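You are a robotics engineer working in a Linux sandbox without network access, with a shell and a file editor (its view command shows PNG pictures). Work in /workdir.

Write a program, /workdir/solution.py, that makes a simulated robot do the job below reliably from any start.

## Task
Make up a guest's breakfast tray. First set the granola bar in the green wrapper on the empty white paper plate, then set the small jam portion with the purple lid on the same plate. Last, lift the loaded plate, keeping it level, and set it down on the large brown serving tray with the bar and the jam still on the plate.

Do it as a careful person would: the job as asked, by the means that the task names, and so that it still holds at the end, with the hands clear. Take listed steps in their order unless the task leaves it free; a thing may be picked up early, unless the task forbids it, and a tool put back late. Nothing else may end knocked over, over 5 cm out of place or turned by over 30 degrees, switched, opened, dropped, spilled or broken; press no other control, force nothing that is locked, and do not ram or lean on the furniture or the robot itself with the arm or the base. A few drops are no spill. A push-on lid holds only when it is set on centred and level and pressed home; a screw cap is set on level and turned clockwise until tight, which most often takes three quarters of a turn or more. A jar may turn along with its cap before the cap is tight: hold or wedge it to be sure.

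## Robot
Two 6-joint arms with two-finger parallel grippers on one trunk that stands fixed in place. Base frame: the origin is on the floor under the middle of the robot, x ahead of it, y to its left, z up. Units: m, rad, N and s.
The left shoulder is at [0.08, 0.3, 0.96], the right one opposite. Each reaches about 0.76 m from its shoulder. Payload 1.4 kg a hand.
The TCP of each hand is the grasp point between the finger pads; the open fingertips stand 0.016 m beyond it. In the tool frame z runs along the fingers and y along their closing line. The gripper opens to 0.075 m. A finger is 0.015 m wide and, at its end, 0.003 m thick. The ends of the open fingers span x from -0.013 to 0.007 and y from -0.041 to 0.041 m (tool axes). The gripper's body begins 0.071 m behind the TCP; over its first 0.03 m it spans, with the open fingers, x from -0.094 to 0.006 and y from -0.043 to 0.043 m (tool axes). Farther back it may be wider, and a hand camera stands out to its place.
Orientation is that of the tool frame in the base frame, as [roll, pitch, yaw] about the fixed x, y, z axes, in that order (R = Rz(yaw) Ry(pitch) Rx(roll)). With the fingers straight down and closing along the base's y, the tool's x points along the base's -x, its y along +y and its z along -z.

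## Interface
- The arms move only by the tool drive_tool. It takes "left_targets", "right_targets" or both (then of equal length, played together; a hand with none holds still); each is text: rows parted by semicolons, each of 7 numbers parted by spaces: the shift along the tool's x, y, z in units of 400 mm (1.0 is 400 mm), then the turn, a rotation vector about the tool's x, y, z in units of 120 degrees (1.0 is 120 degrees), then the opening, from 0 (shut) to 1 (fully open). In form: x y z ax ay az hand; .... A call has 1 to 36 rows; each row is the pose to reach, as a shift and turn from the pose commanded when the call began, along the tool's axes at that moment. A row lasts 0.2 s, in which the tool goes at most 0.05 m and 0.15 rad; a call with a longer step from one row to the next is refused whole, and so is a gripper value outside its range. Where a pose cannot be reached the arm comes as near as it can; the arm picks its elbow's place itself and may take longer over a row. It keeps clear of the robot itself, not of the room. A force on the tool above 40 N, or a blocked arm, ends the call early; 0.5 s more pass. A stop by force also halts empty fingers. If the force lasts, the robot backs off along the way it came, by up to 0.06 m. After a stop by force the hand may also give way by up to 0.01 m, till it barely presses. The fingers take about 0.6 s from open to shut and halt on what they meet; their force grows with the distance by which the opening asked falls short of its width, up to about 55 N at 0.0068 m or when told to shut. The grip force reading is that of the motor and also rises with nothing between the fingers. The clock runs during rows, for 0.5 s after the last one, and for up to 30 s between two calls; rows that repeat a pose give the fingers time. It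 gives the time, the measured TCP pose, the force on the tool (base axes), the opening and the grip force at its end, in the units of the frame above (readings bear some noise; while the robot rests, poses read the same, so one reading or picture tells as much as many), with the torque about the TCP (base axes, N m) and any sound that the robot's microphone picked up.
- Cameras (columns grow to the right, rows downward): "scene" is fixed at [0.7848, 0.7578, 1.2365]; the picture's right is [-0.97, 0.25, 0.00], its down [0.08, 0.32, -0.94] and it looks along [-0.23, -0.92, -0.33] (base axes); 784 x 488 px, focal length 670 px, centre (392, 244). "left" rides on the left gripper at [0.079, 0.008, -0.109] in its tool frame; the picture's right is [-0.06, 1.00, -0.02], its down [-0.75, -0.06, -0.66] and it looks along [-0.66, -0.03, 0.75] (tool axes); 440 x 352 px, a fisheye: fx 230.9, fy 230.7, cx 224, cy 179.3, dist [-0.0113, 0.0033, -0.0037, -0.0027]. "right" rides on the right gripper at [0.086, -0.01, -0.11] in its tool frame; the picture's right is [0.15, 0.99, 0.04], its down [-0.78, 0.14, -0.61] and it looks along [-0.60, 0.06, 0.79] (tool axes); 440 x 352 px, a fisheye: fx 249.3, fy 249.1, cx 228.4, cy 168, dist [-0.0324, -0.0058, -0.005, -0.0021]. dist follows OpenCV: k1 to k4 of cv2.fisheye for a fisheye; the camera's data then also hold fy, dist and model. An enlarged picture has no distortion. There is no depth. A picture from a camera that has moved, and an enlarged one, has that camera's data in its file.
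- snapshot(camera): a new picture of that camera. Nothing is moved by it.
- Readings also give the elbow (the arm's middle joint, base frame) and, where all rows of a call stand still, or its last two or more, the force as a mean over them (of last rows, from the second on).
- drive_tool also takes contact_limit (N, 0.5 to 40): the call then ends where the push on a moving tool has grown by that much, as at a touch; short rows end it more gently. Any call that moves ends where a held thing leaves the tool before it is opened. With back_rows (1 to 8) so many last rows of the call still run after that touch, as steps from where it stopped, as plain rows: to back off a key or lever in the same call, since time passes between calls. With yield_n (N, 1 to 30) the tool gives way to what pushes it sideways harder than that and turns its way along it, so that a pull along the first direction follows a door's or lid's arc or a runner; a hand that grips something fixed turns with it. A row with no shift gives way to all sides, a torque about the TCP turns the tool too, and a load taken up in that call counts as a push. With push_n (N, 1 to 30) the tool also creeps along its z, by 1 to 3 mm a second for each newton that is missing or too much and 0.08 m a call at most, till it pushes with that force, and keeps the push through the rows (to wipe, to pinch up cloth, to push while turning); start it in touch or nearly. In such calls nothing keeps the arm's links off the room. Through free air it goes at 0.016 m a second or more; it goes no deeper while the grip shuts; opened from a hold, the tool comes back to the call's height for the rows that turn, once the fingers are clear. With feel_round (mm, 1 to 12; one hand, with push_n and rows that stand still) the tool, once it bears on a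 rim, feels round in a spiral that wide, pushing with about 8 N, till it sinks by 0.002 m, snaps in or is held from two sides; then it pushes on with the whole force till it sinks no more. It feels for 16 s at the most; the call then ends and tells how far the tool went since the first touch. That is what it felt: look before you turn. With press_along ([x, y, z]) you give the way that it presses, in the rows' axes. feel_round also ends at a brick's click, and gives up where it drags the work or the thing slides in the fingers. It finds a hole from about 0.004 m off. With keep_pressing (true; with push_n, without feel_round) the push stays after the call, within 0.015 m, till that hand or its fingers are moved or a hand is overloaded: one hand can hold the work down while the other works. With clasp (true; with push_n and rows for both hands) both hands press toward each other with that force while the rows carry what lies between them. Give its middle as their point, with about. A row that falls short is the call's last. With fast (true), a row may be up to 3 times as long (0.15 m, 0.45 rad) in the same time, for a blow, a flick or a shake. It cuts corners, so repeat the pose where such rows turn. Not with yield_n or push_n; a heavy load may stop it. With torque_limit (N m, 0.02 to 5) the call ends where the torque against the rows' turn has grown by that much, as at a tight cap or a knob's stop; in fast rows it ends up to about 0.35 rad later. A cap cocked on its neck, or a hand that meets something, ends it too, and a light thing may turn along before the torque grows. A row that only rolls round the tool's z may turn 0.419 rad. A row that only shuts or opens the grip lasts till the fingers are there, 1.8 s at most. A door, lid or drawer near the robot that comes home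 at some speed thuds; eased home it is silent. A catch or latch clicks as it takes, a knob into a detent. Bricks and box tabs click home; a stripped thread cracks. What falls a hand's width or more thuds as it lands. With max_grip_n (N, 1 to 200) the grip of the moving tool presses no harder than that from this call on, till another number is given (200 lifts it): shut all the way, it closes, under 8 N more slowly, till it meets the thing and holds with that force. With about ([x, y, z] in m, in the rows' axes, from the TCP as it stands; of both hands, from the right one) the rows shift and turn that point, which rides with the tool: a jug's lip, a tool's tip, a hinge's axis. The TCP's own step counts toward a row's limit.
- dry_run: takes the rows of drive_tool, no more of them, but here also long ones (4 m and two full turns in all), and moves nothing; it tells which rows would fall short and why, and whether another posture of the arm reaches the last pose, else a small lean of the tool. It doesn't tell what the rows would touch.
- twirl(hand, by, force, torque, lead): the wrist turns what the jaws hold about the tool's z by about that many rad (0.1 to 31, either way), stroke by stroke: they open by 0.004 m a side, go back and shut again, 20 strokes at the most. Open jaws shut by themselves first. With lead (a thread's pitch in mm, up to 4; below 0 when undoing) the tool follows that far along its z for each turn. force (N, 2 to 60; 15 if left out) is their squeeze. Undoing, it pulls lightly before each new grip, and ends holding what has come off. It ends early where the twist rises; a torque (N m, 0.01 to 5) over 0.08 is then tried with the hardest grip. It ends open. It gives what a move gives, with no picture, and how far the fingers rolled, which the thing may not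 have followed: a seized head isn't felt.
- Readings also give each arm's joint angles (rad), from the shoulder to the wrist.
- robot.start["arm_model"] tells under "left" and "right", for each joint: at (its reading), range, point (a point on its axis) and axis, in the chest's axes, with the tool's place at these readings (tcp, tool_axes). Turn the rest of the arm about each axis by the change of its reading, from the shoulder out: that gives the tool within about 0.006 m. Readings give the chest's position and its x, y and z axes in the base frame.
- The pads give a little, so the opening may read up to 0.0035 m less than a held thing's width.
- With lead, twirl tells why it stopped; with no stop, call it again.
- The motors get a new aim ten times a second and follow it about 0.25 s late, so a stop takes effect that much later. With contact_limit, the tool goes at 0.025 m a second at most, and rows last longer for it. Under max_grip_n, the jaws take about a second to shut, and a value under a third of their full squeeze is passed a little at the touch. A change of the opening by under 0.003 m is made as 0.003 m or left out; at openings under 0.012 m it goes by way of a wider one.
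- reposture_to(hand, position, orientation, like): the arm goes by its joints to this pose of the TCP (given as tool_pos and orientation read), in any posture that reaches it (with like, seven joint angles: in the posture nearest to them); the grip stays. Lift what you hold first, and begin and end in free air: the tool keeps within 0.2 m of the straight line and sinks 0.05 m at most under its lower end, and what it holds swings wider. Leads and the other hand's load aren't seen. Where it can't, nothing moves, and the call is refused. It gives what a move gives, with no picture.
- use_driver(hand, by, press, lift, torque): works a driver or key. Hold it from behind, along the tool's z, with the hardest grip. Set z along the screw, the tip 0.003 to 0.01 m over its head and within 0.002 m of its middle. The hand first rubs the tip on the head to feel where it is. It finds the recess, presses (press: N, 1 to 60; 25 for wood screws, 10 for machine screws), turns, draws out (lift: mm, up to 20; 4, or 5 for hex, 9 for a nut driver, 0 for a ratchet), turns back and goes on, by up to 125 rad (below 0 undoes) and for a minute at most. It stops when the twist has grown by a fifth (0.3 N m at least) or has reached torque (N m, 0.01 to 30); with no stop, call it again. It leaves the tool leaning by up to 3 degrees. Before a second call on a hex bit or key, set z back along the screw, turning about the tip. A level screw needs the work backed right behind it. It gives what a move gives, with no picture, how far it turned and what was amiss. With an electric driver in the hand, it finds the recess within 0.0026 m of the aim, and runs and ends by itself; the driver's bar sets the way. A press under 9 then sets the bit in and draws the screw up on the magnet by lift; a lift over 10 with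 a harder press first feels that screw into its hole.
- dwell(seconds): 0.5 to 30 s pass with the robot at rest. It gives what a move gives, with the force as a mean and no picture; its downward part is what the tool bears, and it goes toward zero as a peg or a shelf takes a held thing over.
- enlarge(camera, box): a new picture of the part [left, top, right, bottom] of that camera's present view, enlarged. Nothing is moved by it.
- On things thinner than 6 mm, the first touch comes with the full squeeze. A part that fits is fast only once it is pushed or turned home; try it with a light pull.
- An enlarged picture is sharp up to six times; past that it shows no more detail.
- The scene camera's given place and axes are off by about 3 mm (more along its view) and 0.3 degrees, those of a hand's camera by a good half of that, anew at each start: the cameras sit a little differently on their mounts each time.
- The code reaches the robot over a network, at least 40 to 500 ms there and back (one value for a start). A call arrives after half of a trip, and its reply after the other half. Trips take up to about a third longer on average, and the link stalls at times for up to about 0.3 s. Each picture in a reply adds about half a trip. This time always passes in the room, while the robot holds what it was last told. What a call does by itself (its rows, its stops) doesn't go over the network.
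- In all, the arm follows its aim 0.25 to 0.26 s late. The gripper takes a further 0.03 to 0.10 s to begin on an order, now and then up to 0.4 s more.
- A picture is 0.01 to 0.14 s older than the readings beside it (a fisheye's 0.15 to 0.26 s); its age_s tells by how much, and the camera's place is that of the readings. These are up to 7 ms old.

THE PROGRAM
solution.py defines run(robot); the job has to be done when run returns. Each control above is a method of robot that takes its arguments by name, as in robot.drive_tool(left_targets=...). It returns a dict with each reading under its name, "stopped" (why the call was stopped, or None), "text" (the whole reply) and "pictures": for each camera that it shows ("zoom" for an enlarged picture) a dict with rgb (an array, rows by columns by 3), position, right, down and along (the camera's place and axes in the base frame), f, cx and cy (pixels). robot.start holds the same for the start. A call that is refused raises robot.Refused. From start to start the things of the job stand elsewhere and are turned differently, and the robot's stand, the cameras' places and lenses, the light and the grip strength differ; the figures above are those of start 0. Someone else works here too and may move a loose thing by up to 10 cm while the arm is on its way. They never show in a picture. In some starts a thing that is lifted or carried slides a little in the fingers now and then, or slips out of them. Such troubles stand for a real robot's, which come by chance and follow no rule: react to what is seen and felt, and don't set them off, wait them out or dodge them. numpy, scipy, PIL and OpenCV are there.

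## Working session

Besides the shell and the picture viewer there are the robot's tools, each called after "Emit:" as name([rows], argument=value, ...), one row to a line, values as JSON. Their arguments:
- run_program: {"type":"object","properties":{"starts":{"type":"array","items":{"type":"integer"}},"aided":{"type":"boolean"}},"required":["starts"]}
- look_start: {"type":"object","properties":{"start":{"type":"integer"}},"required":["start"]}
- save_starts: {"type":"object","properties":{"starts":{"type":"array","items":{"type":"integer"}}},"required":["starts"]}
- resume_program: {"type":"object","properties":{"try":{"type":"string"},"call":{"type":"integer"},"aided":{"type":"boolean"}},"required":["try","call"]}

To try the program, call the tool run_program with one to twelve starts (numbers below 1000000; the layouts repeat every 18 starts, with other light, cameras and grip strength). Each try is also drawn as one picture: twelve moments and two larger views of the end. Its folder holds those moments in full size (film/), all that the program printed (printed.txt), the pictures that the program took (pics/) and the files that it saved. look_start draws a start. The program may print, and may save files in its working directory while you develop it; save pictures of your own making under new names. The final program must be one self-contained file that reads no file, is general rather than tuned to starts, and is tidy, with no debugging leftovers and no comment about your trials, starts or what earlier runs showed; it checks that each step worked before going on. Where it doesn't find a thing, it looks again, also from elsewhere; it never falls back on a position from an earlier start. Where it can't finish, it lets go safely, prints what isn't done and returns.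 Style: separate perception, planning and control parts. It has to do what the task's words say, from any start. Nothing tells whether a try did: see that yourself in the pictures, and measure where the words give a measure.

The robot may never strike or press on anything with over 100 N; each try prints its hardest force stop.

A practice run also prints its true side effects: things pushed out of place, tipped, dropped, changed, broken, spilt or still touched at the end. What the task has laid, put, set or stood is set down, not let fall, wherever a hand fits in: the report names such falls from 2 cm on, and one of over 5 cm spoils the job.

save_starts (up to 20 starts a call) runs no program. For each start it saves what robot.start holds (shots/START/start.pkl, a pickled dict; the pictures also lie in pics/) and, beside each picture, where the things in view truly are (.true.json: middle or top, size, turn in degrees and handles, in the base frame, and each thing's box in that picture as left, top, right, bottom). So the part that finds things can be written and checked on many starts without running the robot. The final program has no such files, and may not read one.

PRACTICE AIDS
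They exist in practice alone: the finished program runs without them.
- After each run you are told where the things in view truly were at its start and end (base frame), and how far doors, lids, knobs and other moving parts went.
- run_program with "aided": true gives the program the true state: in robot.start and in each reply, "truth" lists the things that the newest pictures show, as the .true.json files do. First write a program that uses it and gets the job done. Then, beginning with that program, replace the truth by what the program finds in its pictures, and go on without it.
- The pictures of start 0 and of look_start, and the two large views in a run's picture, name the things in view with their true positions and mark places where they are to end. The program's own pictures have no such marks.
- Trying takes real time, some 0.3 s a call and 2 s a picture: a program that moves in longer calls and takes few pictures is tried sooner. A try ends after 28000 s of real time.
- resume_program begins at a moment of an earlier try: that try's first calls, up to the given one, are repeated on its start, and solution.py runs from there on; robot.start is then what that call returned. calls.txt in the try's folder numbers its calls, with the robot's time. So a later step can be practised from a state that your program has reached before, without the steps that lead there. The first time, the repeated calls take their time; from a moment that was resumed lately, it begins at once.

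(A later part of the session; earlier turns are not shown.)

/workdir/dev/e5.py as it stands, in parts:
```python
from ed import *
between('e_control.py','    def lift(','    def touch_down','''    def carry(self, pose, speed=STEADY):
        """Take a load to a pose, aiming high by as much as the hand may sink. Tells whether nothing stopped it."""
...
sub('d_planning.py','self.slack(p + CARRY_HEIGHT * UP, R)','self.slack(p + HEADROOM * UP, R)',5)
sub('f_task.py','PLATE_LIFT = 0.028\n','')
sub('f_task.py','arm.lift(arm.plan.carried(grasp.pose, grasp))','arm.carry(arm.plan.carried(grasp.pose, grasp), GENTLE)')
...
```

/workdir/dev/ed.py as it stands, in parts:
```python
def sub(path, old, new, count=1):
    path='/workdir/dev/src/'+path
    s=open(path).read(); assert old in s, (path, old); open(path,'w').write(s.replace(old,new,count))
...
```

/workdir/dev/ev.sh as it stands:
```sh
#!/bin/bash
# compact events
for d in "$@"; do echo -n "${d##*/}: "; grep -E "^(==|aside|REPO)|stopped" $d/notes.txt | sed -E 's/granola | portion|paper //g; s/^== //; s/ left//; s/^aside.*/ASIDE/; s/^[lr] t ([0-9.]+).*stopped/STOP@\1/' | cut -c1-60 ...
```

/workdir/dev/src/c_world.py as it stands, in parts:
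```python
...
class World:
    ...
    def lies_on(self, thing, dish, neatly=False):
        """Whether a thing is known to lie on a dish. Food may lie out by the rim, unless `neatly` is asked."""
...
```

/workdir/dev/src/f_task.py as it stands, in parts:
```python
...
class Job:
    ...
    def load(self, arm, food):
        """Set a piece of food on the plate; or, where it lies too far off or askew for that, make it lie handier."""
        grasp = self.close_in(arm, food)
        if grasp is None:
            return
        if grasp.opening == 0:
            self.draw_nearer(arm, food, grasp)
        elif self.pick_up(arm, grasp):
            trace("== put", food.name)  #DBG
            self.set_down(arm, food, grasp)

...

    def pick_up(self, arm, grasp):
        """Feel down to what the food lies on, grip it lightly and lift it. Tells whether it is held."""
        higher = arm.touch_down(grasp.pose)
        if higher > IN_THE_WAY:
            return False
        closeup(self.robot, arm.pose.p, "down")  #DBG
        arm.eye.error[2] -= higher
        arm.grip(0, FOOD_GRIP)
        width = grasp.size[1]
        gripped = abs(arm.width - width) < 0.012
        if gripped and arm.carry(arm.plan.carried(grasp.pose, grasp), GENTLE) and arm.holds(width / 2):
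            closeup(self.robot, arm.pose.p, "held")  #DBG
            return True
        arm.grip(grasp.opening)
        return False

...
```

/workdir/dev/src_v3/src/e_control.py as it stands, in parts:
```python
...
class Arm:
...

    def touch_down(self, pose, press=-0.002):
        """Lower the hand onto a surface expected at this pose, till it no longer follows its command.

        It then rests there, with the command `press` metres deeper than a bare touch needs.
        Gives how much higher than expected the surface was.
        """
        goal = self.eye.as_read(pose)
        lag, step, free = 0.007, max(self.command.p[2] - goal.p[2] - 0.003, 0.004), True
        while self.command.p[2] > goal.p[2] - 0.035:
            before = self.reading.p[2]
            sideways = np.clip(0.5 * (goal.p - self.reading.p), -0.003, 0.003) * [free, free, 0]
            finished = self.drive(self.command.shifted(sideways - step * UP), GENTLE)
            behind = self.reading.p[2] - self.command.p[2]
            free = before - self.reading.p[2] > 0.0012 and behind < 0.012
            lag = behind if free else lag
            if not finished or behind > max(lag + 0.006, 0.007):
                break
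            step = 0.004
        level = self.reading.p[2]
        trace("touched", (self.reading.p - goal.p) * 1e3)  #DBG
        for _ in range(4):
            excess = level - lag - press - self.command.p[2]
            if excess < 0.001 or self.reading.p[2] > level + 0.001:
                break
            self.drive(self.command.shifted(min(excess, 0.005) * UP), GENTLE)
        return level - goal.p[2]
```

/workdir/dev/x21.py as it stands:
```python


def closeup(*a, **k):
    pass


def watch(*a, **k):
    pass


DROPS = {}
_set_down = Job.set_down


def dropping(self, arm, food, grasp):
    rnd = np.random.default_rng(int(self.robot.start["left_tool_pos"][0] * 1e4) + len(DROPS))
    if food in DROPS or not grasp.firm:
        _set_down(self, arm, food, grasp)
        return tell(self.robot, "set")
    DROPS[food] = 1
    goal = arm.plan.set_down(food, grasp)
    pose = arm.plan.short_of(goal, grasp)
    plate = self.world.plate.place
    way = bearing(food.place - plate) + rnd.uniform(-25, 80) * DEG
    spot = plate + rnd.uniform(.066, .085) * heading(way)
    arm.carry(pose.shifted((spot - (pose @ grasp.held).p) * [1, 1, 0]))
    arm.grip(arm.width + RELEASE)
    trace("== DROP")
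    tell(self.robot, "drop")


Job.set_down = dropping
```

```bash
cd /workdir/runs; sed -n '/== DROP/,$p' 102_start10/notes.txt | grep -v "^plate shown\|^tray shown" | cut -c1-200 | head -42; python3 -c "
from PIL import Image
import glob
fs=sorted(glob.glob('102_start10/look*.jpg'))[3:7]+sorted(glob.glob('102_start10/film/*.png'))[5:9]
ims=[Image.open(f).convert('RGB') for f in fs]
M=Image.new('RGB',(1600,570))
for i,im in enumerate(ims): M.paste(im.resize((400,320) if i<4 else (400,250)),((i%4)*400,(i//4)*320))
M.save('/workdir/dev/m349.png')"
```

```text
== DROP
TRUTH drop granola bar [0.458, 0.046, 0.884] yaw 149 tilt 9 [0.867, 0.901]
TRUTH drop paper plate [0.532, 0.009, 0.87] yaw 1 tilt 0 [0.861, 0.878]
TRUTH drop jam portion [0.524, 0.189, 0.868] yaw -114 tilt 0 [0.861, 0.875]
l t 38.9 true [0.4515 0.0485 0.9609] lag [-1.2  1.6 -5.8] F [-2.3  3.1 -4.5] elb 1.433 1.43 w 0.0459 0
l t 40.6 true [0.4642 0.1898 1.0411] lag [-0.6  1.3 -6. ] F [ 0.8 -0.8 -0.5] elb 1.407 1.39 w 0.0267 0
plate accept? -7.609e-09 alone 0.978
granola bar [0.4557 0.0415 0.8795] misfit 2.824 off 0.456 [44.25 58.75]
granola bar [0.4557 0.0415 0.8795] misfit 1.595 off 0.4476 [44.25 58.75]
granola bar accept? 1.113 alone 1.595
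jam portion [0.5262 0.1924 0.8783] misfit 6.605 off 2.484 [38.25 34.25]
jam portion [0.5262 0.1924 0.8783] misfit 0.2967 off 0.2213 [38.25 34.25]
jam portion accept? -0.04346 alone 0.2967
LOOK 4 left err [-0.1182  1.3919  3.2276] +- [0.42   0.4694 2.4192] | plate [0.53  0.012 0.867 0.    1.001 0.    0.   ] | granola bar [  0.46    0.04    0.873 150.652   0.984   2.697   4.324] | jam po
== granola bar left
pick granola bar cost 0.26 skew/lean/side [ 0. 30.  0.] off 0 need 22 slack 0.1091 gaps [0.013 0.097 0.065] open 0.05946 True
l t 43.3 true [0.4344 0.0538 0.9537] lag [-2.6  0.7  3.2] F [1.3 0.2 1.6] elb 1.581 1.57 w 0.0597 0
plate accept? 2.118e-07 alone 2.115
granola bar [0.4407 0.0538 0.8961] misfit 5.358 off 0.7241 [56. 80.]
granola bar [0.4407 0.0538 0.8961] misfit 4.141 off 0.7253 [56. 80.]
granola bar accept? 1.182 alone 4.141
jam portion [0.5024 0.1806 0.8949] misfit 5.052 off 1.874 [45.5  36.75]
jam portion [0.5024 0.1806 0.8949] misfit 0.2652 off 0.2534 [45.5  36.75]
jam portion accept? -0.03805 alone 0.2652
LOOK 5 left err [0.2324 1.5457 0.9522] +- [0.333  0.3324 1.2132] | plate [0.531 0.008 0.867 0.    1.001 0.    0.   ] | granola bar [  0.459   0.044   0.879 147.47    0.987   4.124   7.165] | jam porti
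pick granola bar cost 0.4721 skew/lean/side [ 0. 30.  0.] off 0 need 22 slack 0.1094 gaps [0.013 0.093 0.071] open 0.05954 True
l t 45.3 true [0.451  0.0469 0.9217] lag [-4.3  0.4  0.8] F [-5.1  2.1 -0.8] elb 1.564 1.56 w 0.0597 0.1
l t 46.1 true [0.4572 0.0456 0.9221] lag [-1.8 -0.5  1.9] F [-3.9  1.3 -0.4] elb 1.559 1.55 w 0.0597 0
still there? [2.4283]
l t 47.5 true [0.4578 0.0454 0.907 ] lag [-0.2 -1.1  7.1] F [ 1.8 -1.9  2.6] elb 1.611 1.62 w 0.0597 0
l t 48.2 true [0.4561 0.0466 0.9013] lag [-0.7 -0.4  5.4] F [ 0.  -0.4  2. ] elb 1.632 1.63 w 0.0597 0.1
l t 49 true [0.4555 0.0458 0.8975] lag [-0.9 -1.2  5.6] F [-2.4  1.1  2.2] elb 1.644 1.64 w 0.0597 0.1
l t 49.8 true [0.4564 0.046  0.8942] lag [ 0.1 -1.3  6.3] F [-0.7 -0.1  1.6] elb 1.651 1.66 w 0.0597 0.1
l t 50.5 true [0.457  0.0459 0.8913] lag [ 1.3 -1.6  7.4] F [-2.2  0.1  1.1] elb 1.662 1.67 w 0.0597 0
l t 51.3 true [0.4577 0.0453 0.889 ] lag [ 2.8 -2.5  9.1] F [ 2.4 -0.8  2.2] elb 1.676 1.68 w 0.0597 0
l t 52 true [0.4564 0.0465 0.8853] lag [ 2.7 -1.9  9.4] F [ 0.5 -0.1  2.6] elb 1.686 1.7 w 0.0597 0
l t 52.8 true [0.4563 0.0459 0.8847] lag [ 3.2 -2.5 12.8] F [ 1.7 -1.9  6.3] elb 1.689 1.71 w 0.0597 0.1 heard: thud
l t 53.6 true [0.4565 0.0458 0.8844] lag [ 3.4 -2.6 16.5] F [ 1.5 -2.   7.7] elb 1.691 1.72 w 0.0597 0.1
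touched [  1.1952  -0.6592 -12.493 ]
l t 54.4 true [0.4565 0.0459 0.8847] lag [ 3.4 -2.5 11.8] F [ 0.5 -0.3  5.8] elb 1.691 1.71 w 0.0597 0.4
l t 55.2 true [0.4567 0.0462 0.8848] lag [ 3.6 -2.2  7.8] F [-3.9  0.8  3. ] elb 1.689 1.7 w 0.0597 0.1
l t 59.7 true [0.4589 0.0482 0.8978] lag [ 5.8 -0.2  8.4] F [-1.4  1.3  1.8] elb 1.691 1.7 w 0 11.1
```

View /workdir/dev/m349.png

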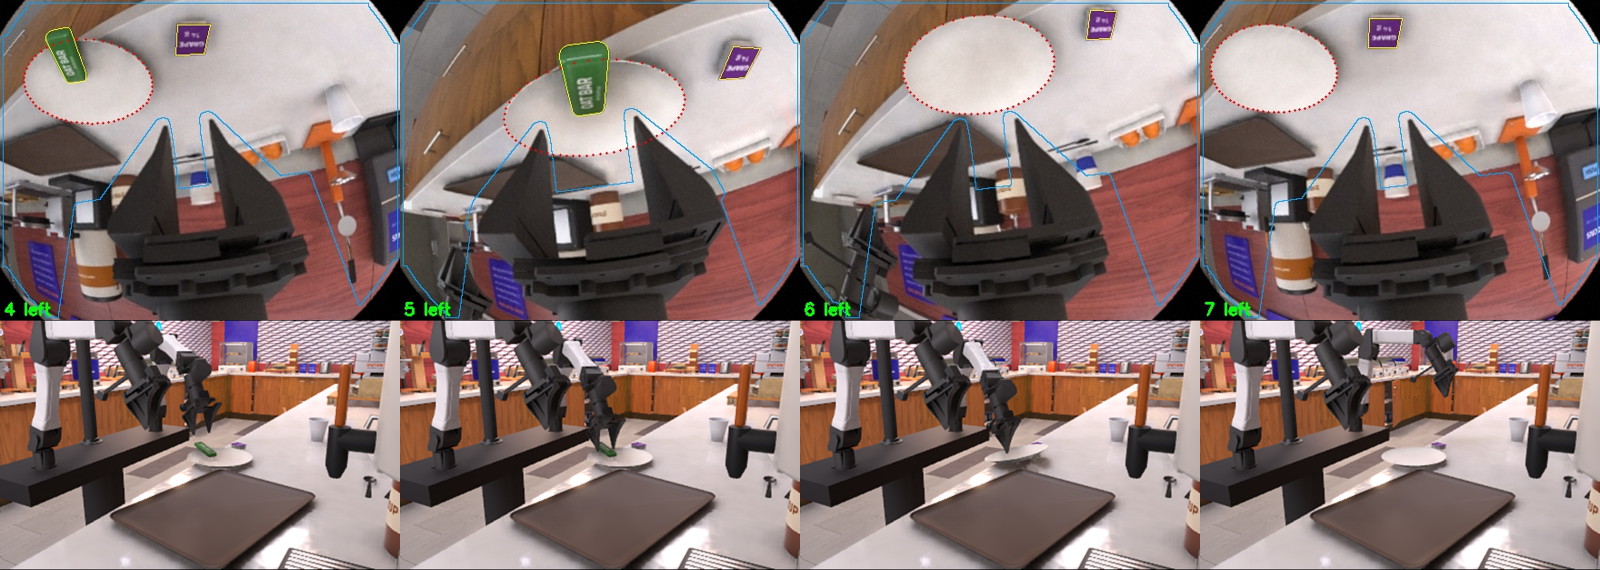

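```bash
cd /workdir/dev; python3 - <<'EOF'
from ed import *
sub('e_control.py', '''    def touch_down(self, pose, press=-0.002):
        """Lower the hand onto a surface expected at this pose, till it no longer follows its command.

        It then rests there, with the command `press` metres deeper than a bare touch needs.
''', '''    def touch_down(self, pose, press=-0.002, solid=True):
        """Lower the hand onto a surface expected at this pose, till it no longer follows its command.

        It then rests there, with the command `press` metres deeper than a bare touch needs.
        A surface that is not `solid` may give way unfelt, so on it the hand goes no deeper than expected.
''')
sub('e_control.py', '''        while self.command.p[2] > goal.p[2] - 0.035:
''', '''        while self.command.p[2] > goal.p[2] - 0.035 and (solid or self.reading.p[2] > goal.p[2] + 0.002):
''')
sub('f_task.py', '''        elif self.pick_up(arm, grasp):''', '''        elif self.pick_up(arm, food, grasp):''')
sub('f_task.py', '''    def pick_up(self, arm, grasp):''', '''    def pick_up(self, arm, food, grasp):''')
sub('f_task.py', '''        higher = arm.touch_down(grasp.pose)
''', '''        higher = arm.touch_down(grasp.pose, solid=not self.world.lies_on(food, self.world.plate))
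''')
EOF
sed -i 's/rnd.uniform(-25, 80)/rnd.uniform(-15, 40)/; s/rnd.uniform(.066, .085)/rnd.uniform(.066, .08)/' x21.py
cat > an21.py <<'EOF'
import sys,re,numpy as np
for d in sys.argv[1:]:
    L=[l for l in open(d+'/notes.txt') if l.startswith('TRUTH')]
    out=[];T={}
    for l in L:
        m=re.match(r'TRUTH (\w+) (\w+) \w+ \[(.*?)\] yaw (\S+) tilt (\S+)',l)
        T[m[2]]=(np.array(eval(m[3])),m[5])
        if len(T)==3:
            out.append(m[1]+' '+' '.join(f"{k[0]}{np.linalg.norm((T[k][0]-T['paper'][0])[:2])*1e3:.0f}/{T[k][1]}" for k in('granola','jam')));T={}
    print(d.split('start')[-1],'; '.join(out))
EOF
./mk.sh x21.py && python3 -c "import sys; sys.path.insert(0,'..'); import solution"; sed -n '/== DROP/,$p' ../runs/102_start15/notes.txt | grep -n "^==\|^pick\|^hook\|^touched\|TRUTH drop jam\|stopped\|heard" | cut -c1-170 | tail -12;  sed -n '/== DROP/,$p' ../runs/102_start5/notes.txt | grep -n "^==\|^pick\|^hook\|^touched\|TRUTH drop jam\|stopped\|heard" | cut -c1-170 | tail -18
```

```text
40:touched [ 3.5986 -1.3148 -2.9333]
45:== put granola bar
64:touched [ 4.59   -2.0253 -1.4676]
82:== jam portion left
83:pick jam portion cost 2.246 skew/lean/side [ 0. 51.  0.] off -0.004716 need 42 slack 0.01121 gaps [0.013 0.021 0.009] open 0.06055 True
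91:pick jam portion cost 2.892 skew/lean/side [ 0. 51.  0.] off -0.004711 need 40 slack 0.009225 gaps [0.013 0.02  0.009] open 0.06052 True
102:touched [ 3.4186  0.0754 -1.3731]
107:== put jam portion
111:== DROP
114:TRUTH drop jam portion [0.603, 0.142, 0.887] yaw 43 tilt 25 [0.87, 0.904]
232:== jam portion right
233:hook 14.79 65 0.003 0.007666
115:hook 12.19 59 0.009 0.009018
127:touched [ 1.9108 -0.3049 -6.0245]
143:== jam portion left
144:pick jam portion cost 0.7985 skew/lean/side [-5. 48.  0.] off 0 need 36 slack 0.02198 gaps [0.012 0.028 0.015] open 0.063 True
152:pick jam portion cost 0.9325 skew/lean/side [-5. 48.  0.] off 0 need 36 slack 0.01796 gaps [0.012 0.029 0.015] open 0.06314 True
161:touched [1.0904 0.2264 0.1457]
166:== put jam portion
170:== DROP
173:TRUTH drop jam portion [0.596, 0.06, 0.877] yaw 57 tilt 14 [0.863, 0.891]
185:== jam portion left
186:pick jam portion cost 18.46 skew/lean/side [ 5. 45. -5.] off 0 need 36 slack 0.0719 gaps [ 0.006 -0.006  0.029] open 0.051 True
217:== jam portion left
218:pick jam portion cost 18.96 skew/lean/side [ 0. 36. -5.] off 0 need 36 slack 0.02917 gaps [ 0.006 -0.006  0.051] open 0.05089 True
229:pick jam portion cost 19.31 skew/lean/side [ 0. 36. -5.] off 0 need 36 slack 0.02876 gaps [ 0.006 -0.006  0.052] open 0.05105 True
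236:touched [ 5.7835 -3.637  11.079 ]
265:== plate right
293:== put plate
352:touched [ 3.3295 -0.1434 -5.5688]
```

Emit:
run_program(starts=[19,22,24,25,27,28,31,32,34,36], aided=true)

```text
start 19: the program ran to its end; ended at 233 s after 156 calls; force stops 0; side effects: none; picture: runs/103_start19/film.png
truly, at the start (base frame, m): granola bar middle [0.531, 0.408, 0.871], turned -58.0 degrees; paper plate middle [0.603, 0.091, 0.872], turned 1.0 degrees; jam portion middle [0.61, 0.313, 0.87], turned 151.0 degrees; serving tray middle [0.745, -0.249, 0.872], turned -97.0 degrees
truly, at the end (base frame, m): granola bar middle [0.716, -0.261, 0.885], turned -39.0 degrees; paper plate middle [0.741, -0.245, 0.88], turned -2.0 degrees; jam portion middle [0.752, -0.213, 0.884], turned 42.0 degrees; serving tray middle [0.745, -0.249, 0.872], turned -97.0 degrees
truly, parts that move: crockery cupboard door turns from 0 (shut) to 100 (open) degrees: 0 at the start, 0 to 0 on the way, 0 at the end; upper cutlery drawer slides from 0 (shut) to 420 (open) mm: 0 at the start, 0 to 0 on the way, 0 at the end
Done: the plate stands on the tray with the granola bar and the jam on it.

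start 22: the program ran to its end; ended at 172 s after 113 calls; force stops 0; side effects: none; picture: runs/103_start22/film.png
truly, at the start (base frame, m): granola bar middle [0.668, 0.303, 0.878], turned -13.0 degrees; paper plate middle [0.589, 0.036, 0.878], turned -13.0 degrees; jam portion middle [0.661, 0.185, 0.877], turned -47.0 degrees; serving tray middle [0.734, -0.331, 0.879], turned 79.0 degrees; upper cutlery drawer middle [0.713, -0.497, 0.66], slid to 0.0 (shut 0.0, open 0.42); crockery cupboard door middle [0.558, 0.23, 0.486], turned to 0.0 degrees (shut 0.0, open 100.0); plastic cup middle [0.834, 0.386, 0.913], turned 88.0 degrees
truly, at the end (base frame, m): granola bar middle [0.572, 0.016, 0.883], turned -27.0 degrees; paper plate middle [0.592, 0.035, 0.878], turned -12.0 degrees; jam portion middle [0.57, 0.109, 0.888], turned -69.0 degrees; serving tray middle [0.734, -0.331, 0.879], turned 79.0 degrees; plastic cup middle [0.834, 0.386, 0.913], turned 88.0 degrees
truly, parts that move: upper cutlery drawer slides from 0 (shut) to 420 (open) mm: 0 at the start, 0 to 0 on the way, 0 at the end; crockery cupboard door turns from 0 (shut) to 100 (open) degrees: 0 at the start, 0 to 0 on the way, 0 at the end
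Stopped: cannot find the jam portion.
Not done, or not seen to be: the jam portion on the plate.
Not done, or not seen to be: the plate on the tray.

start 24: the program ran to its end; ended at 202 s after 151 calls; force stops 0; side effects: none; picture: runs/103_start24/film.png
truly, at the start (base frame, m): granola bar middle [0.543, 0.289, 0.869], turned 173.0 degrees; paper plate middle [0.553, 0.086, 0.87], turned -5.0 degrees; jam portion middle [0.664, 0.33, 0.868], turned -116.0 degrees; serving tray middle [0.68, -0.353, 0.87], turned 14.0 degrees; upper cutlery drawer middle [0.713, -0.412, 0.651], slid to 0.0 (shut 0.0, open 0.42)
truly, at the end (base frame, m): granola bar middle [0.662, -0.356, 0.883], turned 131.0 degrees; paper plate middle [0.685, -0.346, 0.878], turned -21.0 degrees; jam portion middle [0.709, -0.317, 0.882], turned -148.0 degrees; serving tray middle [0.68, -0.353, 0.87], turned 14.0 degrees
truly, parts that move: upper cutlery drawer slides from 0 (shut) to 420 (open) mm: 0 at the start, 0 to 0 on the way, 0 at the end; crockery cupboard door turns from 0 (shut) to 100 (open) degrees: 0 at the start, 0 to 0 on the way, 0 at the end
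Done: the plate stands on the tray with the granola bar and the jam on it.

start 25: the program ran to its end; ended at 340 s after 228 calls; force stops 0; side effects: none; picture: runs/103_start25/film.png
truly, at the start (base frame, m): granola bar middle [0.59, 0.297, 0.867], turned 114.0 degrees; paper plate middle [0.625, 0.01, 0.868], turned 100.0 degrees; jam portion middle [0.633, 0.18, 0.866], turned -114.0 degrees; serving tray middle [0.729, -0.358, 0.868], turned 90.0 degrees
truly, at the end (base frame, m): granola bar middle [0.712, -0.344, 0.881], turned 100.0 degrees; paper plate middle [0.73, -0.356, 0.876], turned 55.0 degrees; jam portion middle [0.766, -0.287, 0.885], turned 156.0 degrees; serving tray middle [0.729, -0.358, 0.868], turned 90.0 degrees
truly, parts that move: crockery cupboard door turns from 0 (shut) to 100 (open) degrees: 14.7 at the start, 14.7 to 14.7 on the way, 14.7 at the end; upper cutlery drawer slides from 0 (shut) to 420 (open) mm: 0 at the start, 0 to 0 on the way, 0 at the end
Done: the plate stands on the tray with the granola bar and the jam on it.

start 27: the program ran to its end; ended at 377 s after 244 calls; force stops 0; side effects: top jam is still touched; picture: runs/103_start27/film.png
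truly, at the start (base frame, m): granola bar middle [0.678, 0.293, 0.866], turned -61.0 degrees; paper plate middle [0.548, 0.037, 0.866], turned 9.0 degrees; jam portion middle [0.554, 0.334, 0.865], turned 75.0 degrees; serving tray middle [0.616, -0.345, 0.867], turned -66.0 degrees; upper cutlery drawer middle [0.644, -0.497, 0.648], slid to 0.0 (shut 0.0, open 0.42)
truly, at the end (base frame, m): granola bar middle [0.546, 0.038, 0.871], turned -37.0 degrees; paper plate middle [0.545, 0.044, 0.866], turned 7.0 degrees; jam portion middle [0.486, 0.298, 1.018], turned -5.0 degrees; serving tray middle [0.616, -0.345, 0.867], turned -66.0 degrees; plastic cup middle [0.775, 0.467, 0.902], turned 31.0 degrees
truly, parts that move: upper cutlery drawer slides from 0 (shut) to 420 (open) mm: 0 at the start, 0 to 0 on the way, 0 at the end; crockery cupboard door turns from 0 (shut) to 100 (open) degrees: 0 at the start, 0 to 0 on the way, 0 at the end
Stopped: cannot find the jam portion.
Not done, or not seen to be: the jam portion on the plate.
Not done, or not seen to be: the plate on the tray.

start 28: the program ran to its end; ended at 250 s after 168 calls; force stops 0; side effects: none; picture: runs/103_start28/film.png
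truly, at the start (base frame, m): granola bar middle [0.523, 0.32, 0.869], turned 95.0 degrees; paper plate middle [0.532, 0.009, 0.87], turned 1.0 degrees; jam portion middle [0.524, 0.189, 0.868], turned -114.0 degrees; serving tray middle [0.692, -0.327, 0.87], turned 78.0 degrees; upper cutlery drawer middle [0.671, -0.501, 0.652], slid to 0.0 (shut 0.0, open 0.42)
truly, at the end (base frame, m): granola bar middle [0.666, -0.332, 0.883], turned 141.0 degrees; paper plate middle [0.683, -0.324, 0.878], turned -21.0 degrees; jam portion middle [0.706, -0.293, 0.882], turned -149.0 degrees; serving tray middle [0.692, -0.327, 0.87], turned 78.0 degrees; plastic cup middle [0.762, 0.443, 0.906], turned 40.0 degrees
truly, parts that move: upper cutlery drawer slides from 0 (shut) to 420 (open) mm: 0 at the start, 0 to 0 on the way, 0 at the end; crockery cupboard door turns from 0 (shut) to 100 (open) degrees: 0 at the start, 0 to 0 on the way, 0 at the end
Done: the plate stands on the tray with the granola bar and the jam on it.

start 31: the program ran to its end; ended at 356 s after 231 calls; force stops 0; side effects: none; picture: runs/103_start31/film.png
truly, at the start (base frame, m): granola bar middle [0.68, 0.302, 0.882], turned 128.0 degrees; paper plate middle [0.584, 0.091, 0.882], turned 10.0 degrees; jam portion middle [0.558, 0.26, 0.881], turned -14.0 degrees; serving tray middle [0.701, -0.235, 0.883], turned 94.0 degrees; crockery cupboard door middle [0.445, 0.267, 0.49], turned to 16.9 degrees (shut 0.0, open 100.0); upper cutlery drawer middle [0.75, -0.424, 0.664], slid to 0.0 (shut 0.0, open 0.42)
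truly, at the end (base frame, m): granola bar middle [0.725, -0.214, 0.895], turned 116.0 degrees; paper plate middle [0.693, -0.229, 0.89], turned -43.0 degrees; jam portion middle [0.74, -0.16, 0.901], turned -151.0 degrees; serving tray middle [0.701, -0.235, 0.883], turned 94.0 degrees
truly, parts that move: crockery cupboard door turns from 0 (shut) to 100 (open) degrees: 16.9 at the start, 16.9 to 16.9 on the way, 16.9 at the end; upper cutlery drawer slides from 0 (shut) to 420 (open) mm: 0 at the start, 0 to 0 on the way, 0 at the end; waffle batter tap turns from 0 (shut) to 50 (open) degrees: -0 at the start, -0 to -0 on the way, -0 at the end; syrup pump slides from 0 (shut) to 28 (open) mm: -0 at the start, -0 to -0 on the way, -0 at the end
Done: the plate stands on the tray with the granola bar and the jam on it.

start 32: the program ran to its end; ended at 191 s after 119 calls; force stops 0; side effects: top jam was dropped, not set down; picture: runs/103_start32/film.png
truly, at the start (base frame, m): granola bar middle [0.6, 0.286, 0.876], turned -178.0 degrees; paper plate middle [0.583, -0.004, 0.876], turned -106.0 degrees; jam portion middle [0.568, 0.206, 0.874], turned -121.0 degrees; serving tray middle [0.725, -0.353, 0.877], turned -104.0 degrees; upper cutlery drawer middle [0.671, -0.489, 0.658], slid to 0.0 (shut 0.0, open 0.42); crockery cupboard door middle [0.545, 0.243, 0.483], turned to 0.0 degrees (shut 0.0, open 100.0)
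truly, at the end (base frame, m): granola bar middle [0.698, -0.35, 0.889], turned 136.0 degrees; paper plate middle [0.72, -0.345, 0.884], turned -122.0 degrees; jam portion middle [0.729, -0.295, 0.888], turned -91.0 degrees; serving tray middle [0.725, -0.353, 0.877], turned -104.0 degrees; plastic cup middle [0.833, 0.486, 0.915], turned 37.0 degrees
truly, parts that move: upper cutlery drawer slides from 0 (shut) to 420 (open) mm: 0 at the start, 0 to 0 on the way, 0 at the end; crockery cupboard door turns from 0 (shut) to 100 (open) degrees: 0 at the start, 0 to 0 on the way, 0 at the end
Done: the plate stands on the tray with the granola bar and the jam on it.

start 34: the program ran to its end; ended at 239 s after 146 calls; force stops 0; side effects: none; picture: runs/103_start34/film.png
truly, at the start (base frame, m): granola bar middle [0.591, 0.404, 0.881], turned 103.0 degrees; paper plate middle [0.598, 0.04, 0.881], turned -6.0 degrees; jam portion middle [0.688, 0.201, 0.88], turned 95.0 degrees; serving tray middle [0.738, -0.285, 0.882], turned 96.0 degrees
truly, at the end (base frame, m): granola bar middle [0.723, -0.286, 0.894], turned 106.0 degrees; paper plate middle [0.743, -0.293, 0.889], turned -57.0 degrees; jam portion middle [0.776, -0.263, 0.893], turned -7.0 degrees; serving tray middle [0.738, -0.285, 0.882], turned 96.0 degrees; plastic cup middle [0.817, 0.425, 0.92], turned 66.0 degrees
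truly, parts that move: crockery cupboard door turns from 0 (shut) to 100 (open) degrees: 15.9 at the start, 15.9 to 15.9 on the way, 15.9 at the end; upper cutlery drawer slides from 0 (shut) to 420 (open) mm: 0 at the start, 0 to 0 on the way, 0 at the end
Done: the plate stands on the tray with the granola bar and the jam on it.

start 36: the program ran to its end; ended at 303 s after 180 calls; force stops 0; side effects: none; picture: runs/103_start36/film.png
truly, at the start (base frame, m): granola bar middle [0.638, 0.21, 0.872], turned -77.0 degrees; paper plate middle [0.537, 0.028, 0.873], turned -17.0 degrees; jam portion middle [0.503, 0.225, 0.871], turned -74.0 degrees; serving tray middle [0.705, -0.324, 0.873], turned -102.0 degrees; plastic cup middle [0.748, 0.445, 0.911], turned 29.0 degrees; upper cutlery drawer middle [0.679, -0.481, 0.654], slid to 0.0 (shut 0.0, open 0.42); crockery cupboard door middle [0.487, 0.238, 0.48], turned to 0.0 degrees (shut 0.0, open 100.0)
truly, at the end (base frame, m): granola bar middle [0.686, -0.34, 0.886], turned -57.0 degrees; paper plate middle [0.703, -0.321, 0.881], turned -37.0 degrees; jam portion middle [0.723, -0.275, 0.884], turned 175.0 degrees; serving tray middle [0.705, -0.324, 0.873], turned -102.0 degrees; plastic cup middle [0.748, 0.445, 0.911], turned 29.0 degrees
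truly, parts that move: upper cutlery drawer slides from 0 (shut) to 420 (open) mm: 0 at the start, 0 to 0 on the way, 0 at the end; crockery cupboard door turns from 0 (shut) to 100 (open) degrees: 0 at the start, 0 to 0 on the way, 0 at the end
Done: the plate stands on the tray with the granola bar and the jam on it.
```

```bash
cd /workdir/dev; cp final_v3.py ../solution.py; R=$(ls -d ../runs/1* | tail -1 | cut -d_ -f1); ./ev.sh ${R}_* | cut -c1-220; python3 an21.py ${R}_*
```

```text
103_start19: bar;put bar;DROP;bar;put bar;jam;put jam;DROP;jam;put jam;plate right;put plate;
103_start22: bar;put bar;DROP;bar;put bar;jam;put jam;DROP;jam;
103_start24: bar;put bar;DROP;bar;put bar;jam;put jam;DROP;jam;put jam;plate right;put plate;
103_start25: bar;put bar;DROP;bar;put bar;jam;put jam;DROP;jam;jam;jam;jam;jam;jam;jam;jam;jam;plate right;put plate;
103_start27: bar;put bar;DROP;bar;put bar;jam;STOP@92.3 in row 7 (left hand): the held thing the tool; the;jam;put jam;DROP;jam right;put jam;ASIDE;jam;jam;jam;put jam;
103_start28: bar;STOP@34.6 in row 5 (left hand): the held thing the tool; the;bar;put bar;DROP;bar;put bar;jam;put jam;DROP;jam;put jam;plate right;put plate;
103_start31: bar;put bar;DROP;jam;put jam;DROP;jam;jam;jam;jam;jam;jam;jam;jam;jam;jam;plate right;put plate;jam right;
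103_start32: bar;put bar;DROP;bar;put bar;jam;put jam;DROP;plate right;put plate;
103_start34: bar;put bar;DROP;bar;put bar;jam;put jam;DROP;jam;put jam;plate right;put plate;
103_start36: bar;put bar;DROP;bar;put bar;jam;put jam;DROP;jam;jam;put jam;plate right;put plate;
19 drop g77/9 j222/0; set g30/0 j221/0; drop g30/0 j76/13; set g30/0 j34/0
22 drop g83/9 j166/0; set g28/0 j165/0; drop g28/0 j77/20
24 drop g76/9 j268/0; set g28/0 j261/0; drop g27/0 j70/12; set g25/0 j38/0
25 drop g81/9 j170/0; set g28/1 j168/0; drop g27/0 j80/17
27 drop g87/0 j296/0; drop g32/0 j79/20; set g5/3 j90/21; set g6/0 j52/22
28 drop g77/8 j180/0; set g29/0 j180/0; drop g29/0 j79/13; set g24/0 j37/0
31 drop g36/0 j171/0; drop g36/0 j85/18
32 drop g81/10 j211/0; set g34/1 j212/0; drop g34/1 j49/0
34 drop g75/8 j184/0; set g26/0 j184/0; drop g26/0 j83/15; set g26/0 j45/0
36 drop g130/0 j210/0; set g25/0 j210/0; drop g25/0 j84/18; set g25/0 j51/0
```

```bash
cd /workdir/runs; tac 103_start27/notes.txt | sed '/^== jam portion left/q' | tac | grep "^l t\|^==\|^pick\|^place\|^touched\|TRUTH.*jam" | cut -c1-150 | sed -E 's/ F \[[^]]*\] elb [^w]*w/ w/' | head -30; echo; tac 103_start25/notes.txt | sed '/^== jam portion left/q' | tac | grep -v "^l t\|^plate\|^granola\|^tray\|^LOOK" | cut -c1-140 | head -14; echo;  tac 103_start22/notes.txt | sed '/^== jam portion left/q' | tac | grep -v "^l t\|^plate\|^granola\|^tray\|^LOOK" | cut -c1-140 | head -10; cd ../dev; grep -n "def ground" -A14 src/c_world.py; grep -n "resting" src/*.py
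```

```text
== jam portion left
pick jam portion cost 0.26 skew/lean/side [ 0. 30.  0.] off 0 need 16 slack 0.02501 gaps [0.013 0.034 0.057] open 0.0664 True
l t 304.9 true [0.5441 0.1215 0.9502] lag [-0.5 -1.6  4.4] w 0.0664 0
pick jam portion cost 1.298 skew/lean/side [-5. 39.  0.] off 0 need 22 slack 0.01757 gaps [0.012 0.034 0.037] open 0.06664 True
l t 307.2 true [0.5643 0.1006 0.9519] lag [0.1 0.4 5.7] w 0.0664 0.1
pick jam portion cost 1.052 skew/lean/side [-5. 42.  0.] off 0 need 22 slack 0.01629 gaps [0.012 0.035 0.034] open 0.06747 True
l t 309.5 true [0.5799 0.1072 0.9189] lag [-2.1 -0.2  6.7] w 0.0664 0.1
l t 310.3 true [0.5829 0.1073 0.9139] lag [-0.9 -0.4  7.4] w 0.0664 0.2
l t 311.5 true [0.581  0.1079 0.8883] lag [-2.4  0.2 -2.9] w 0.0664 0.1
touched [-1.0236  0.4519  0.1076]
l t 312.4 true [0.5811 0.1084 0.8887] lag [-2.3  0.7 -4.5] w 0.0664 0.1
l t 315.3 true [0.5832 0.1069 0.8905] lag [-0.2 -0.8 -2.6] w 0.0465 6.8
l t 317.2 true [0.5819 0.1083 0.9222] lag [-0.1  0.9  3.3] w 0.0468 3.7
== put jam portion
place jam portion cost 14.5 d [0.024 0.042] swing/tip [-32.   0.] slack/over/near/lens [0.064 0.017 0.005 0.038]
l t 324.9 true [0.5533 0.1222 0.9302] lag [-0.5 -0.3  4.6] w 0.0465 1.8
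place jam portion cost 18.07 d [0.024 0.042] swing/tip [-32.   3.] slack/over/near/lens [0.076 0.017 0.004 0.03 ]
l t 329.4 true [0.5674 0.0954 0.9138] lag [-0.8  0.2 -6.2] w 0.0465 2.1
l t 330.6 true [0.5686 0.0951 0.9008] lag [ 0.4 -0.1  1.3] w 0.0465 1.4
TRUTH set jam portion [0.579, 0.084, 0.885] yaw -63 tilt 22 [0.871, 0.899]
l t 332.2 true [0.5674 0.0948 0.9455] lag [ -0.8  -0.4 -10.5] w 0.0465 2.7
l t 334.2 true [0.4344 0.1062 1.0311] lag [ 2.3  0.8 -6.2] w 0.0465 2.5
l t 336.1 true [0.4495 0.1411 1.0339] lag [ 0.3 -1.3 -3.4] w 0.0465 1.6
l t 338.6 true [0.4783 0.2878 1.0399] lag [-1.4  0.3  2.6] w 0.0465 2
l t 342 true [0.3755 0.0252 1.0373] lag [-0.4  1.9  0. ] w 0.0465 2.3
l t 346.4 true [0.4465 0.4623 1.0386] lag [ 0.1 -2.   1.3] w 0.0465 2.5
l t 352.9 true [ 0.3008 -0.0427  1.0377] lag [-0.   1.3  0.4] w 0.0465 2.2
l t 357 true [0.4786 0.2977 1.0401] lag [-1.3 -2.3  2.7] w 0.0465 1.7

== jam portion left
pick jam portion cost 0.51 skew/lean/side [ 0. 45.  0.] off 0 need 40 slack 0.01686 gaps [0.013 0.012 0.031] open 0.0568 True
jam portion [0.6052 0.0782 0.8794] misfit 13.35 off 4.21 [71.25 33.75]
jam portion [0.6052 0.0782 0.8794] misfit 13.24 off 3.411 [71.25 33.75]
jam portion [0.597  0.0784 0.8826] misfit 11.77 off 3.425 [57.5 28. ]
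jam portion [0.597  0.0784 0.8826] misfit 10.75 off 3.671 [57.5 28. ]
jam portion [0.6134 0.0845 0.8697] misfit 2.98 off 1.011 [35.75 15.25]
jam portion [0.6134 0.0845 0.8697] misfit 3.233 off 1.054 [35.75 15.25]
jam portion accept? -1.318 alone 2.98
r t 241.4 true [ 0.4681 -0.2117  1.0381] lag [-2.3 -1.  -0.4] F [-1.3 -1.   0.4] elb 1.382 1.38 w 0.0261 0
jam portion [0.6173 0.1024 0.8697] misfit 4.791 off 1.638 [27.25 16.25]
jam portion [0.6173 0.1024 0.8697] misfit 3.358 off 1.062 [27.25 16.25]
== plate right
rim 0.2495 yaw/roll [ 13.2007 -90.    ] [0.1111 0.1433 0.0192]

== jam portion left
pick jam portion cost 0.3 skew/lean/side [ 0. 36.  0.] off 0 need 36 slack 0.03922 gaps [0.013 0.017 0.048] open 0.06363 True
jam portion [0.5792 0.1088 0.9055] misfit 10.19 off 3.095 [66.25 38.25]
jam portion [0.5792 0.1088 0.9055] misfit 16.38 off 4.901 [66.25 38.25]
jam portion [0.5746 0.111  0.9088] misfit 7.651 off 2.567 [54.75 32.75]
jam portion [0.5746 0.111  0.9088] misfit 13.35 off 4.197 [54.75 32.75]
jam portion [0.5866 0.1108 0.8951] misfit 4.376 off 1.568 [43.25 20.75]
jam portion [0.5866 0.1108 0.8951] misfit 7.263 off 2.454 [43.25 20.75]
jam portion [0.5873 0.1086 0.8951] misfit 3.838 off 1.444 [43.5 20.5]
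jam portion [0.5873 0.1086 0.8951] misfit 6.398 off 2.146 [43.5 20.5]
238:    def ground(self, points, dishes=None):
239-        """The height of what lies under these points: counter, tray or plate."""
240-        height = np.full(points.shape[:-1], self.counter)
241-        for dish in (self.tray, self.plate) if dishes is None else dishes:
242-            if dish.state is None:
243-                continue
244-            inset = self.inset(dish, points)
245-            wall, floor = (PLATE_RADIUS - PLATE_WELL, PLATE_FLOOR) if dish is self.plate else (TRAY_WALL, TRAY_FLOOR)
246-            top = dish.place[2] + np.interp(inset, [0, wall], [dish.size[2], floor])
247-            height = np.where(inset >= 0, np.maximum(top, height), height)
248-        return height
249-
250-    def inset(self, thing, points):
251-        """How far inside a thing's edge these points lie, seen from above."""
252-        local = (points - thing.place) @ turn(thing.state[YAW] * UP)
src/c_world.py:165:    def find_food(self, thing, resting):
src/c_world.py:166:        """Look for a colour patch of the thing's size and shape; resting(thing, place) is how it would lie there.
src/c_world.py:172:            top = resting(thing, self.pivot)[0][Z] + 0.8 * thing.size[2]
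src/c_world.py:184:                state, doubt = resting(thing, spot)
src/c_world.py:267:    def resting(self, food, place):
src/c_world.py:313:                reader.find_food(food, self.resting)
```

```bash
cd /workdir/dev; sed -n 160,222p src/c_world.py; grep -n "^def placed" -A7 src/*.py | cut -d- -f3-
```

```text
            error, _, misfit = self.adjust([sighting], self.error)
            trace("follow misfit", misfit, "off", patch.mean_error(self.outline(sighting, error)))  #DBG
            if misfit < 8 and patch.mean_error(self.outline(sighting, error)) < 1.5:
                thing.state = sighting.state

    def find_food(self, thing, resting):
        """Look for a colour patch of the thing's size and shape; resting(thing, place) is how it would lie there.

        A partly hidden patch fits many poses; the more of it is hidden, the more the last known one is favoured.
        """
        finds = []
        for patch in colour_patches(self.view, thing.colour, self.white):
            top = resting(thing, self.pivot)[0][Z] + 0.8 * thing.size[2]
            place = self.on_level(patch.middle, top)
            if not in_work_area(place):
                continue
            footprint = self.on_level(patch.outline, top)[:, :2].astype(np.float32)
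            _, (one, other), angle = cv2.minAreaRect(footprint)
            if not 0.5 < max(one, other) / thing.size[0] < 4:
                continue
            guesses = [(place, yaw * DEG, 1, 0) for yaw in (angle, angle + 90)]
            if thing.state is not None and not patch.used.all():
                guesses.append((thing.place, thing.state[YAW], 0.1, 5 * (1 - patch.used.mean())))
            for spot, yaw, freedom, favour in guesses:
                state, doubt = resting(thing, spot)
                state[YAW] = yaw
                doubt[[X, Y, YAW]] *= freedom
                sighting = Sighting(thing, state, doubt, state, patch)
                error, _, misfit = self.adjust([sighting], self.error)
                off = patch.mean_error(self.outline(sighting, error))
                trace(thing.name, place, "misfit", misfit, "off", off, np.ptp(patch.outline, axis=0))  #DBG
                if misfit < 15 and off < 0.5 + 0.02 * np.ptp(patch.outline, axis=0).max():
                    finds.append((favour - misfit, sighting, misfit))
        return self.accept_best(finds)

    def accept_best(self, finds):
        """Of several finds of one thing (merit, sighting, misfit), add the best that agrees with the others."""
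        return any(self.accept(sighting, misfit) for _, sighting, misfit in sorted(finds, key=lambda f: -f[0]))

    def accept(self, sighting, misfit_alone):
        """Add a sighting, if it agrees with the others on where the counter is."""
        error, doubt, misfit = self.adjust([*self.found, sighting], self.error)
        trace(sighting.thing.name, "accept?", misfit - self.misfit - misfit_alone, "alone", misfit_alone)  #DBG
        if misfit > self.misfit + misfit_alone + 15:
            return False
        self.found.append(sighting)
        self.error, self.doubt, self.misfit = error, doubt, misfit
        return True

    def commit(self):
        """Fit all that was found at once, and keep the result. Gives the things seen."""
        if self.found:
            self.eye.error, self.eye.doubt, _ = self.adjust(self.found, self.error)
        for s in self.found:
            s.thing.state = s.state
            if any(other.thing.polarity for other in self.found):
                s.thing.scale_doubt = min(s.thing.scale_doubt, 0.025)
        return {s.thing for s in self.found}


WORK_MIDDLE, WORK_HALF = np.array([0.62, 0.0]), np.array([0.28, 0.68])


src/b_perception.py:47:def placed(shape, state):
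    """A shape's points in the base frame, for one state or a stack of them."""
    state = np.asarray(state)
    tilt = np.stack([state[..., TILT_X], state[..., TILT_Y], 0 * state[..., X]], axis=-1)
    axes = turn(tilt) @ turn(state[..., YAW, None] * UP)
    return state[..., None, :3] + state[..., SCALE, None, None] * (shape @ np.swapaxes(axes, -1, -2))
```

```bash
cd /workdir/dev; sed -n 287,325p src/c_world.py; grep -l "look.*pkl" *.py
```

```text
        turns, lift, tilt = dish is self.tray, 0, 0
        if dish.state is not None:
            last = np.array([*dish.place[:2], self.counter, dish.state[YAW], 1, 0, 0])
            if dish is self.plate and self.lies_on(dish, self.tray):
                last[Z], lift, tilt = self.counter + TRAY_FLOOR, 0.002, DEG
            elif dish is self.plate and self.tray.state is not None and self.inset(self.tray, dish.place) > -0.094:
                last[Z], lift, tilt = self.counter + TRAY_FLOOR, 0.008, 5 * DEG
            yield last, np.array([0.015, 0.015, lift, 0.05 * turns, dish.scale_doubt, tilt, tilt]), 3000
            if thorough:
                yield last, np.array([0.07, 0.07, lift, 0.3 * turns, dish.scale_doubt, tilt, tilt]), 25000
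        if thorough:
            anywhere = np.array([*WORK_MIDDLE, self.counter, 0, 1, 0, 0])
            doubt = np.array([*0.6 * WORK_HALF, 0, 1.5 * turns, dish.scale_doubt, 0, 0])
            yield anywhere, doubt, 40000

    def read(self, view, eye, pivot, wanted, ignored=()):
        """Update the things that this view shows; those wanted are sought everywhere. Gives those seen."""
        reader = Reader(view, eye, pivot, self.counter)
        riders = {food: food.place - self.plate.place for food in self.load_of(self.plate)}
        for dish in [self.plate] + [self.tray] * (self.tray in wanted):
            if dish not in ignored and reader.find_dish(dish, self.search_plan(dish, dish in wanted)):
                dish.state = reader.found[-1].state
        for food in self.food:
            if food in riders:
                food.state[:3] = self.plate.place + riders[food]
            if food not in ignored:
                reader.find_food(food, self.resting)
        seen = reader.commit()
        record(self, reader, wanted, ignored, None)  #DBG
        return seen

    def read_held_plate(self, view, hand, held):
        """The plate's pose in tool axes: `held`, unless it is seen to have sagged, swivelled or slid in the pinch.

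        The bar on it tells that roughly, and its rim closely, where that shows against what lies behind it.
        """
        closing = hand.R[:, 1] * np.sign(hand.R[2, 1])
        tilt = np.arccos(closing[2]) * unit(np.cross(UP, closing))
        pinch = replace(self.plate, state=np.array([*hand.p, 0, 1, *tilt[:2]]))
t10.py
t13.py
t16.py
t17.py
t21.py
t22.py
t7.py
t8.py
```

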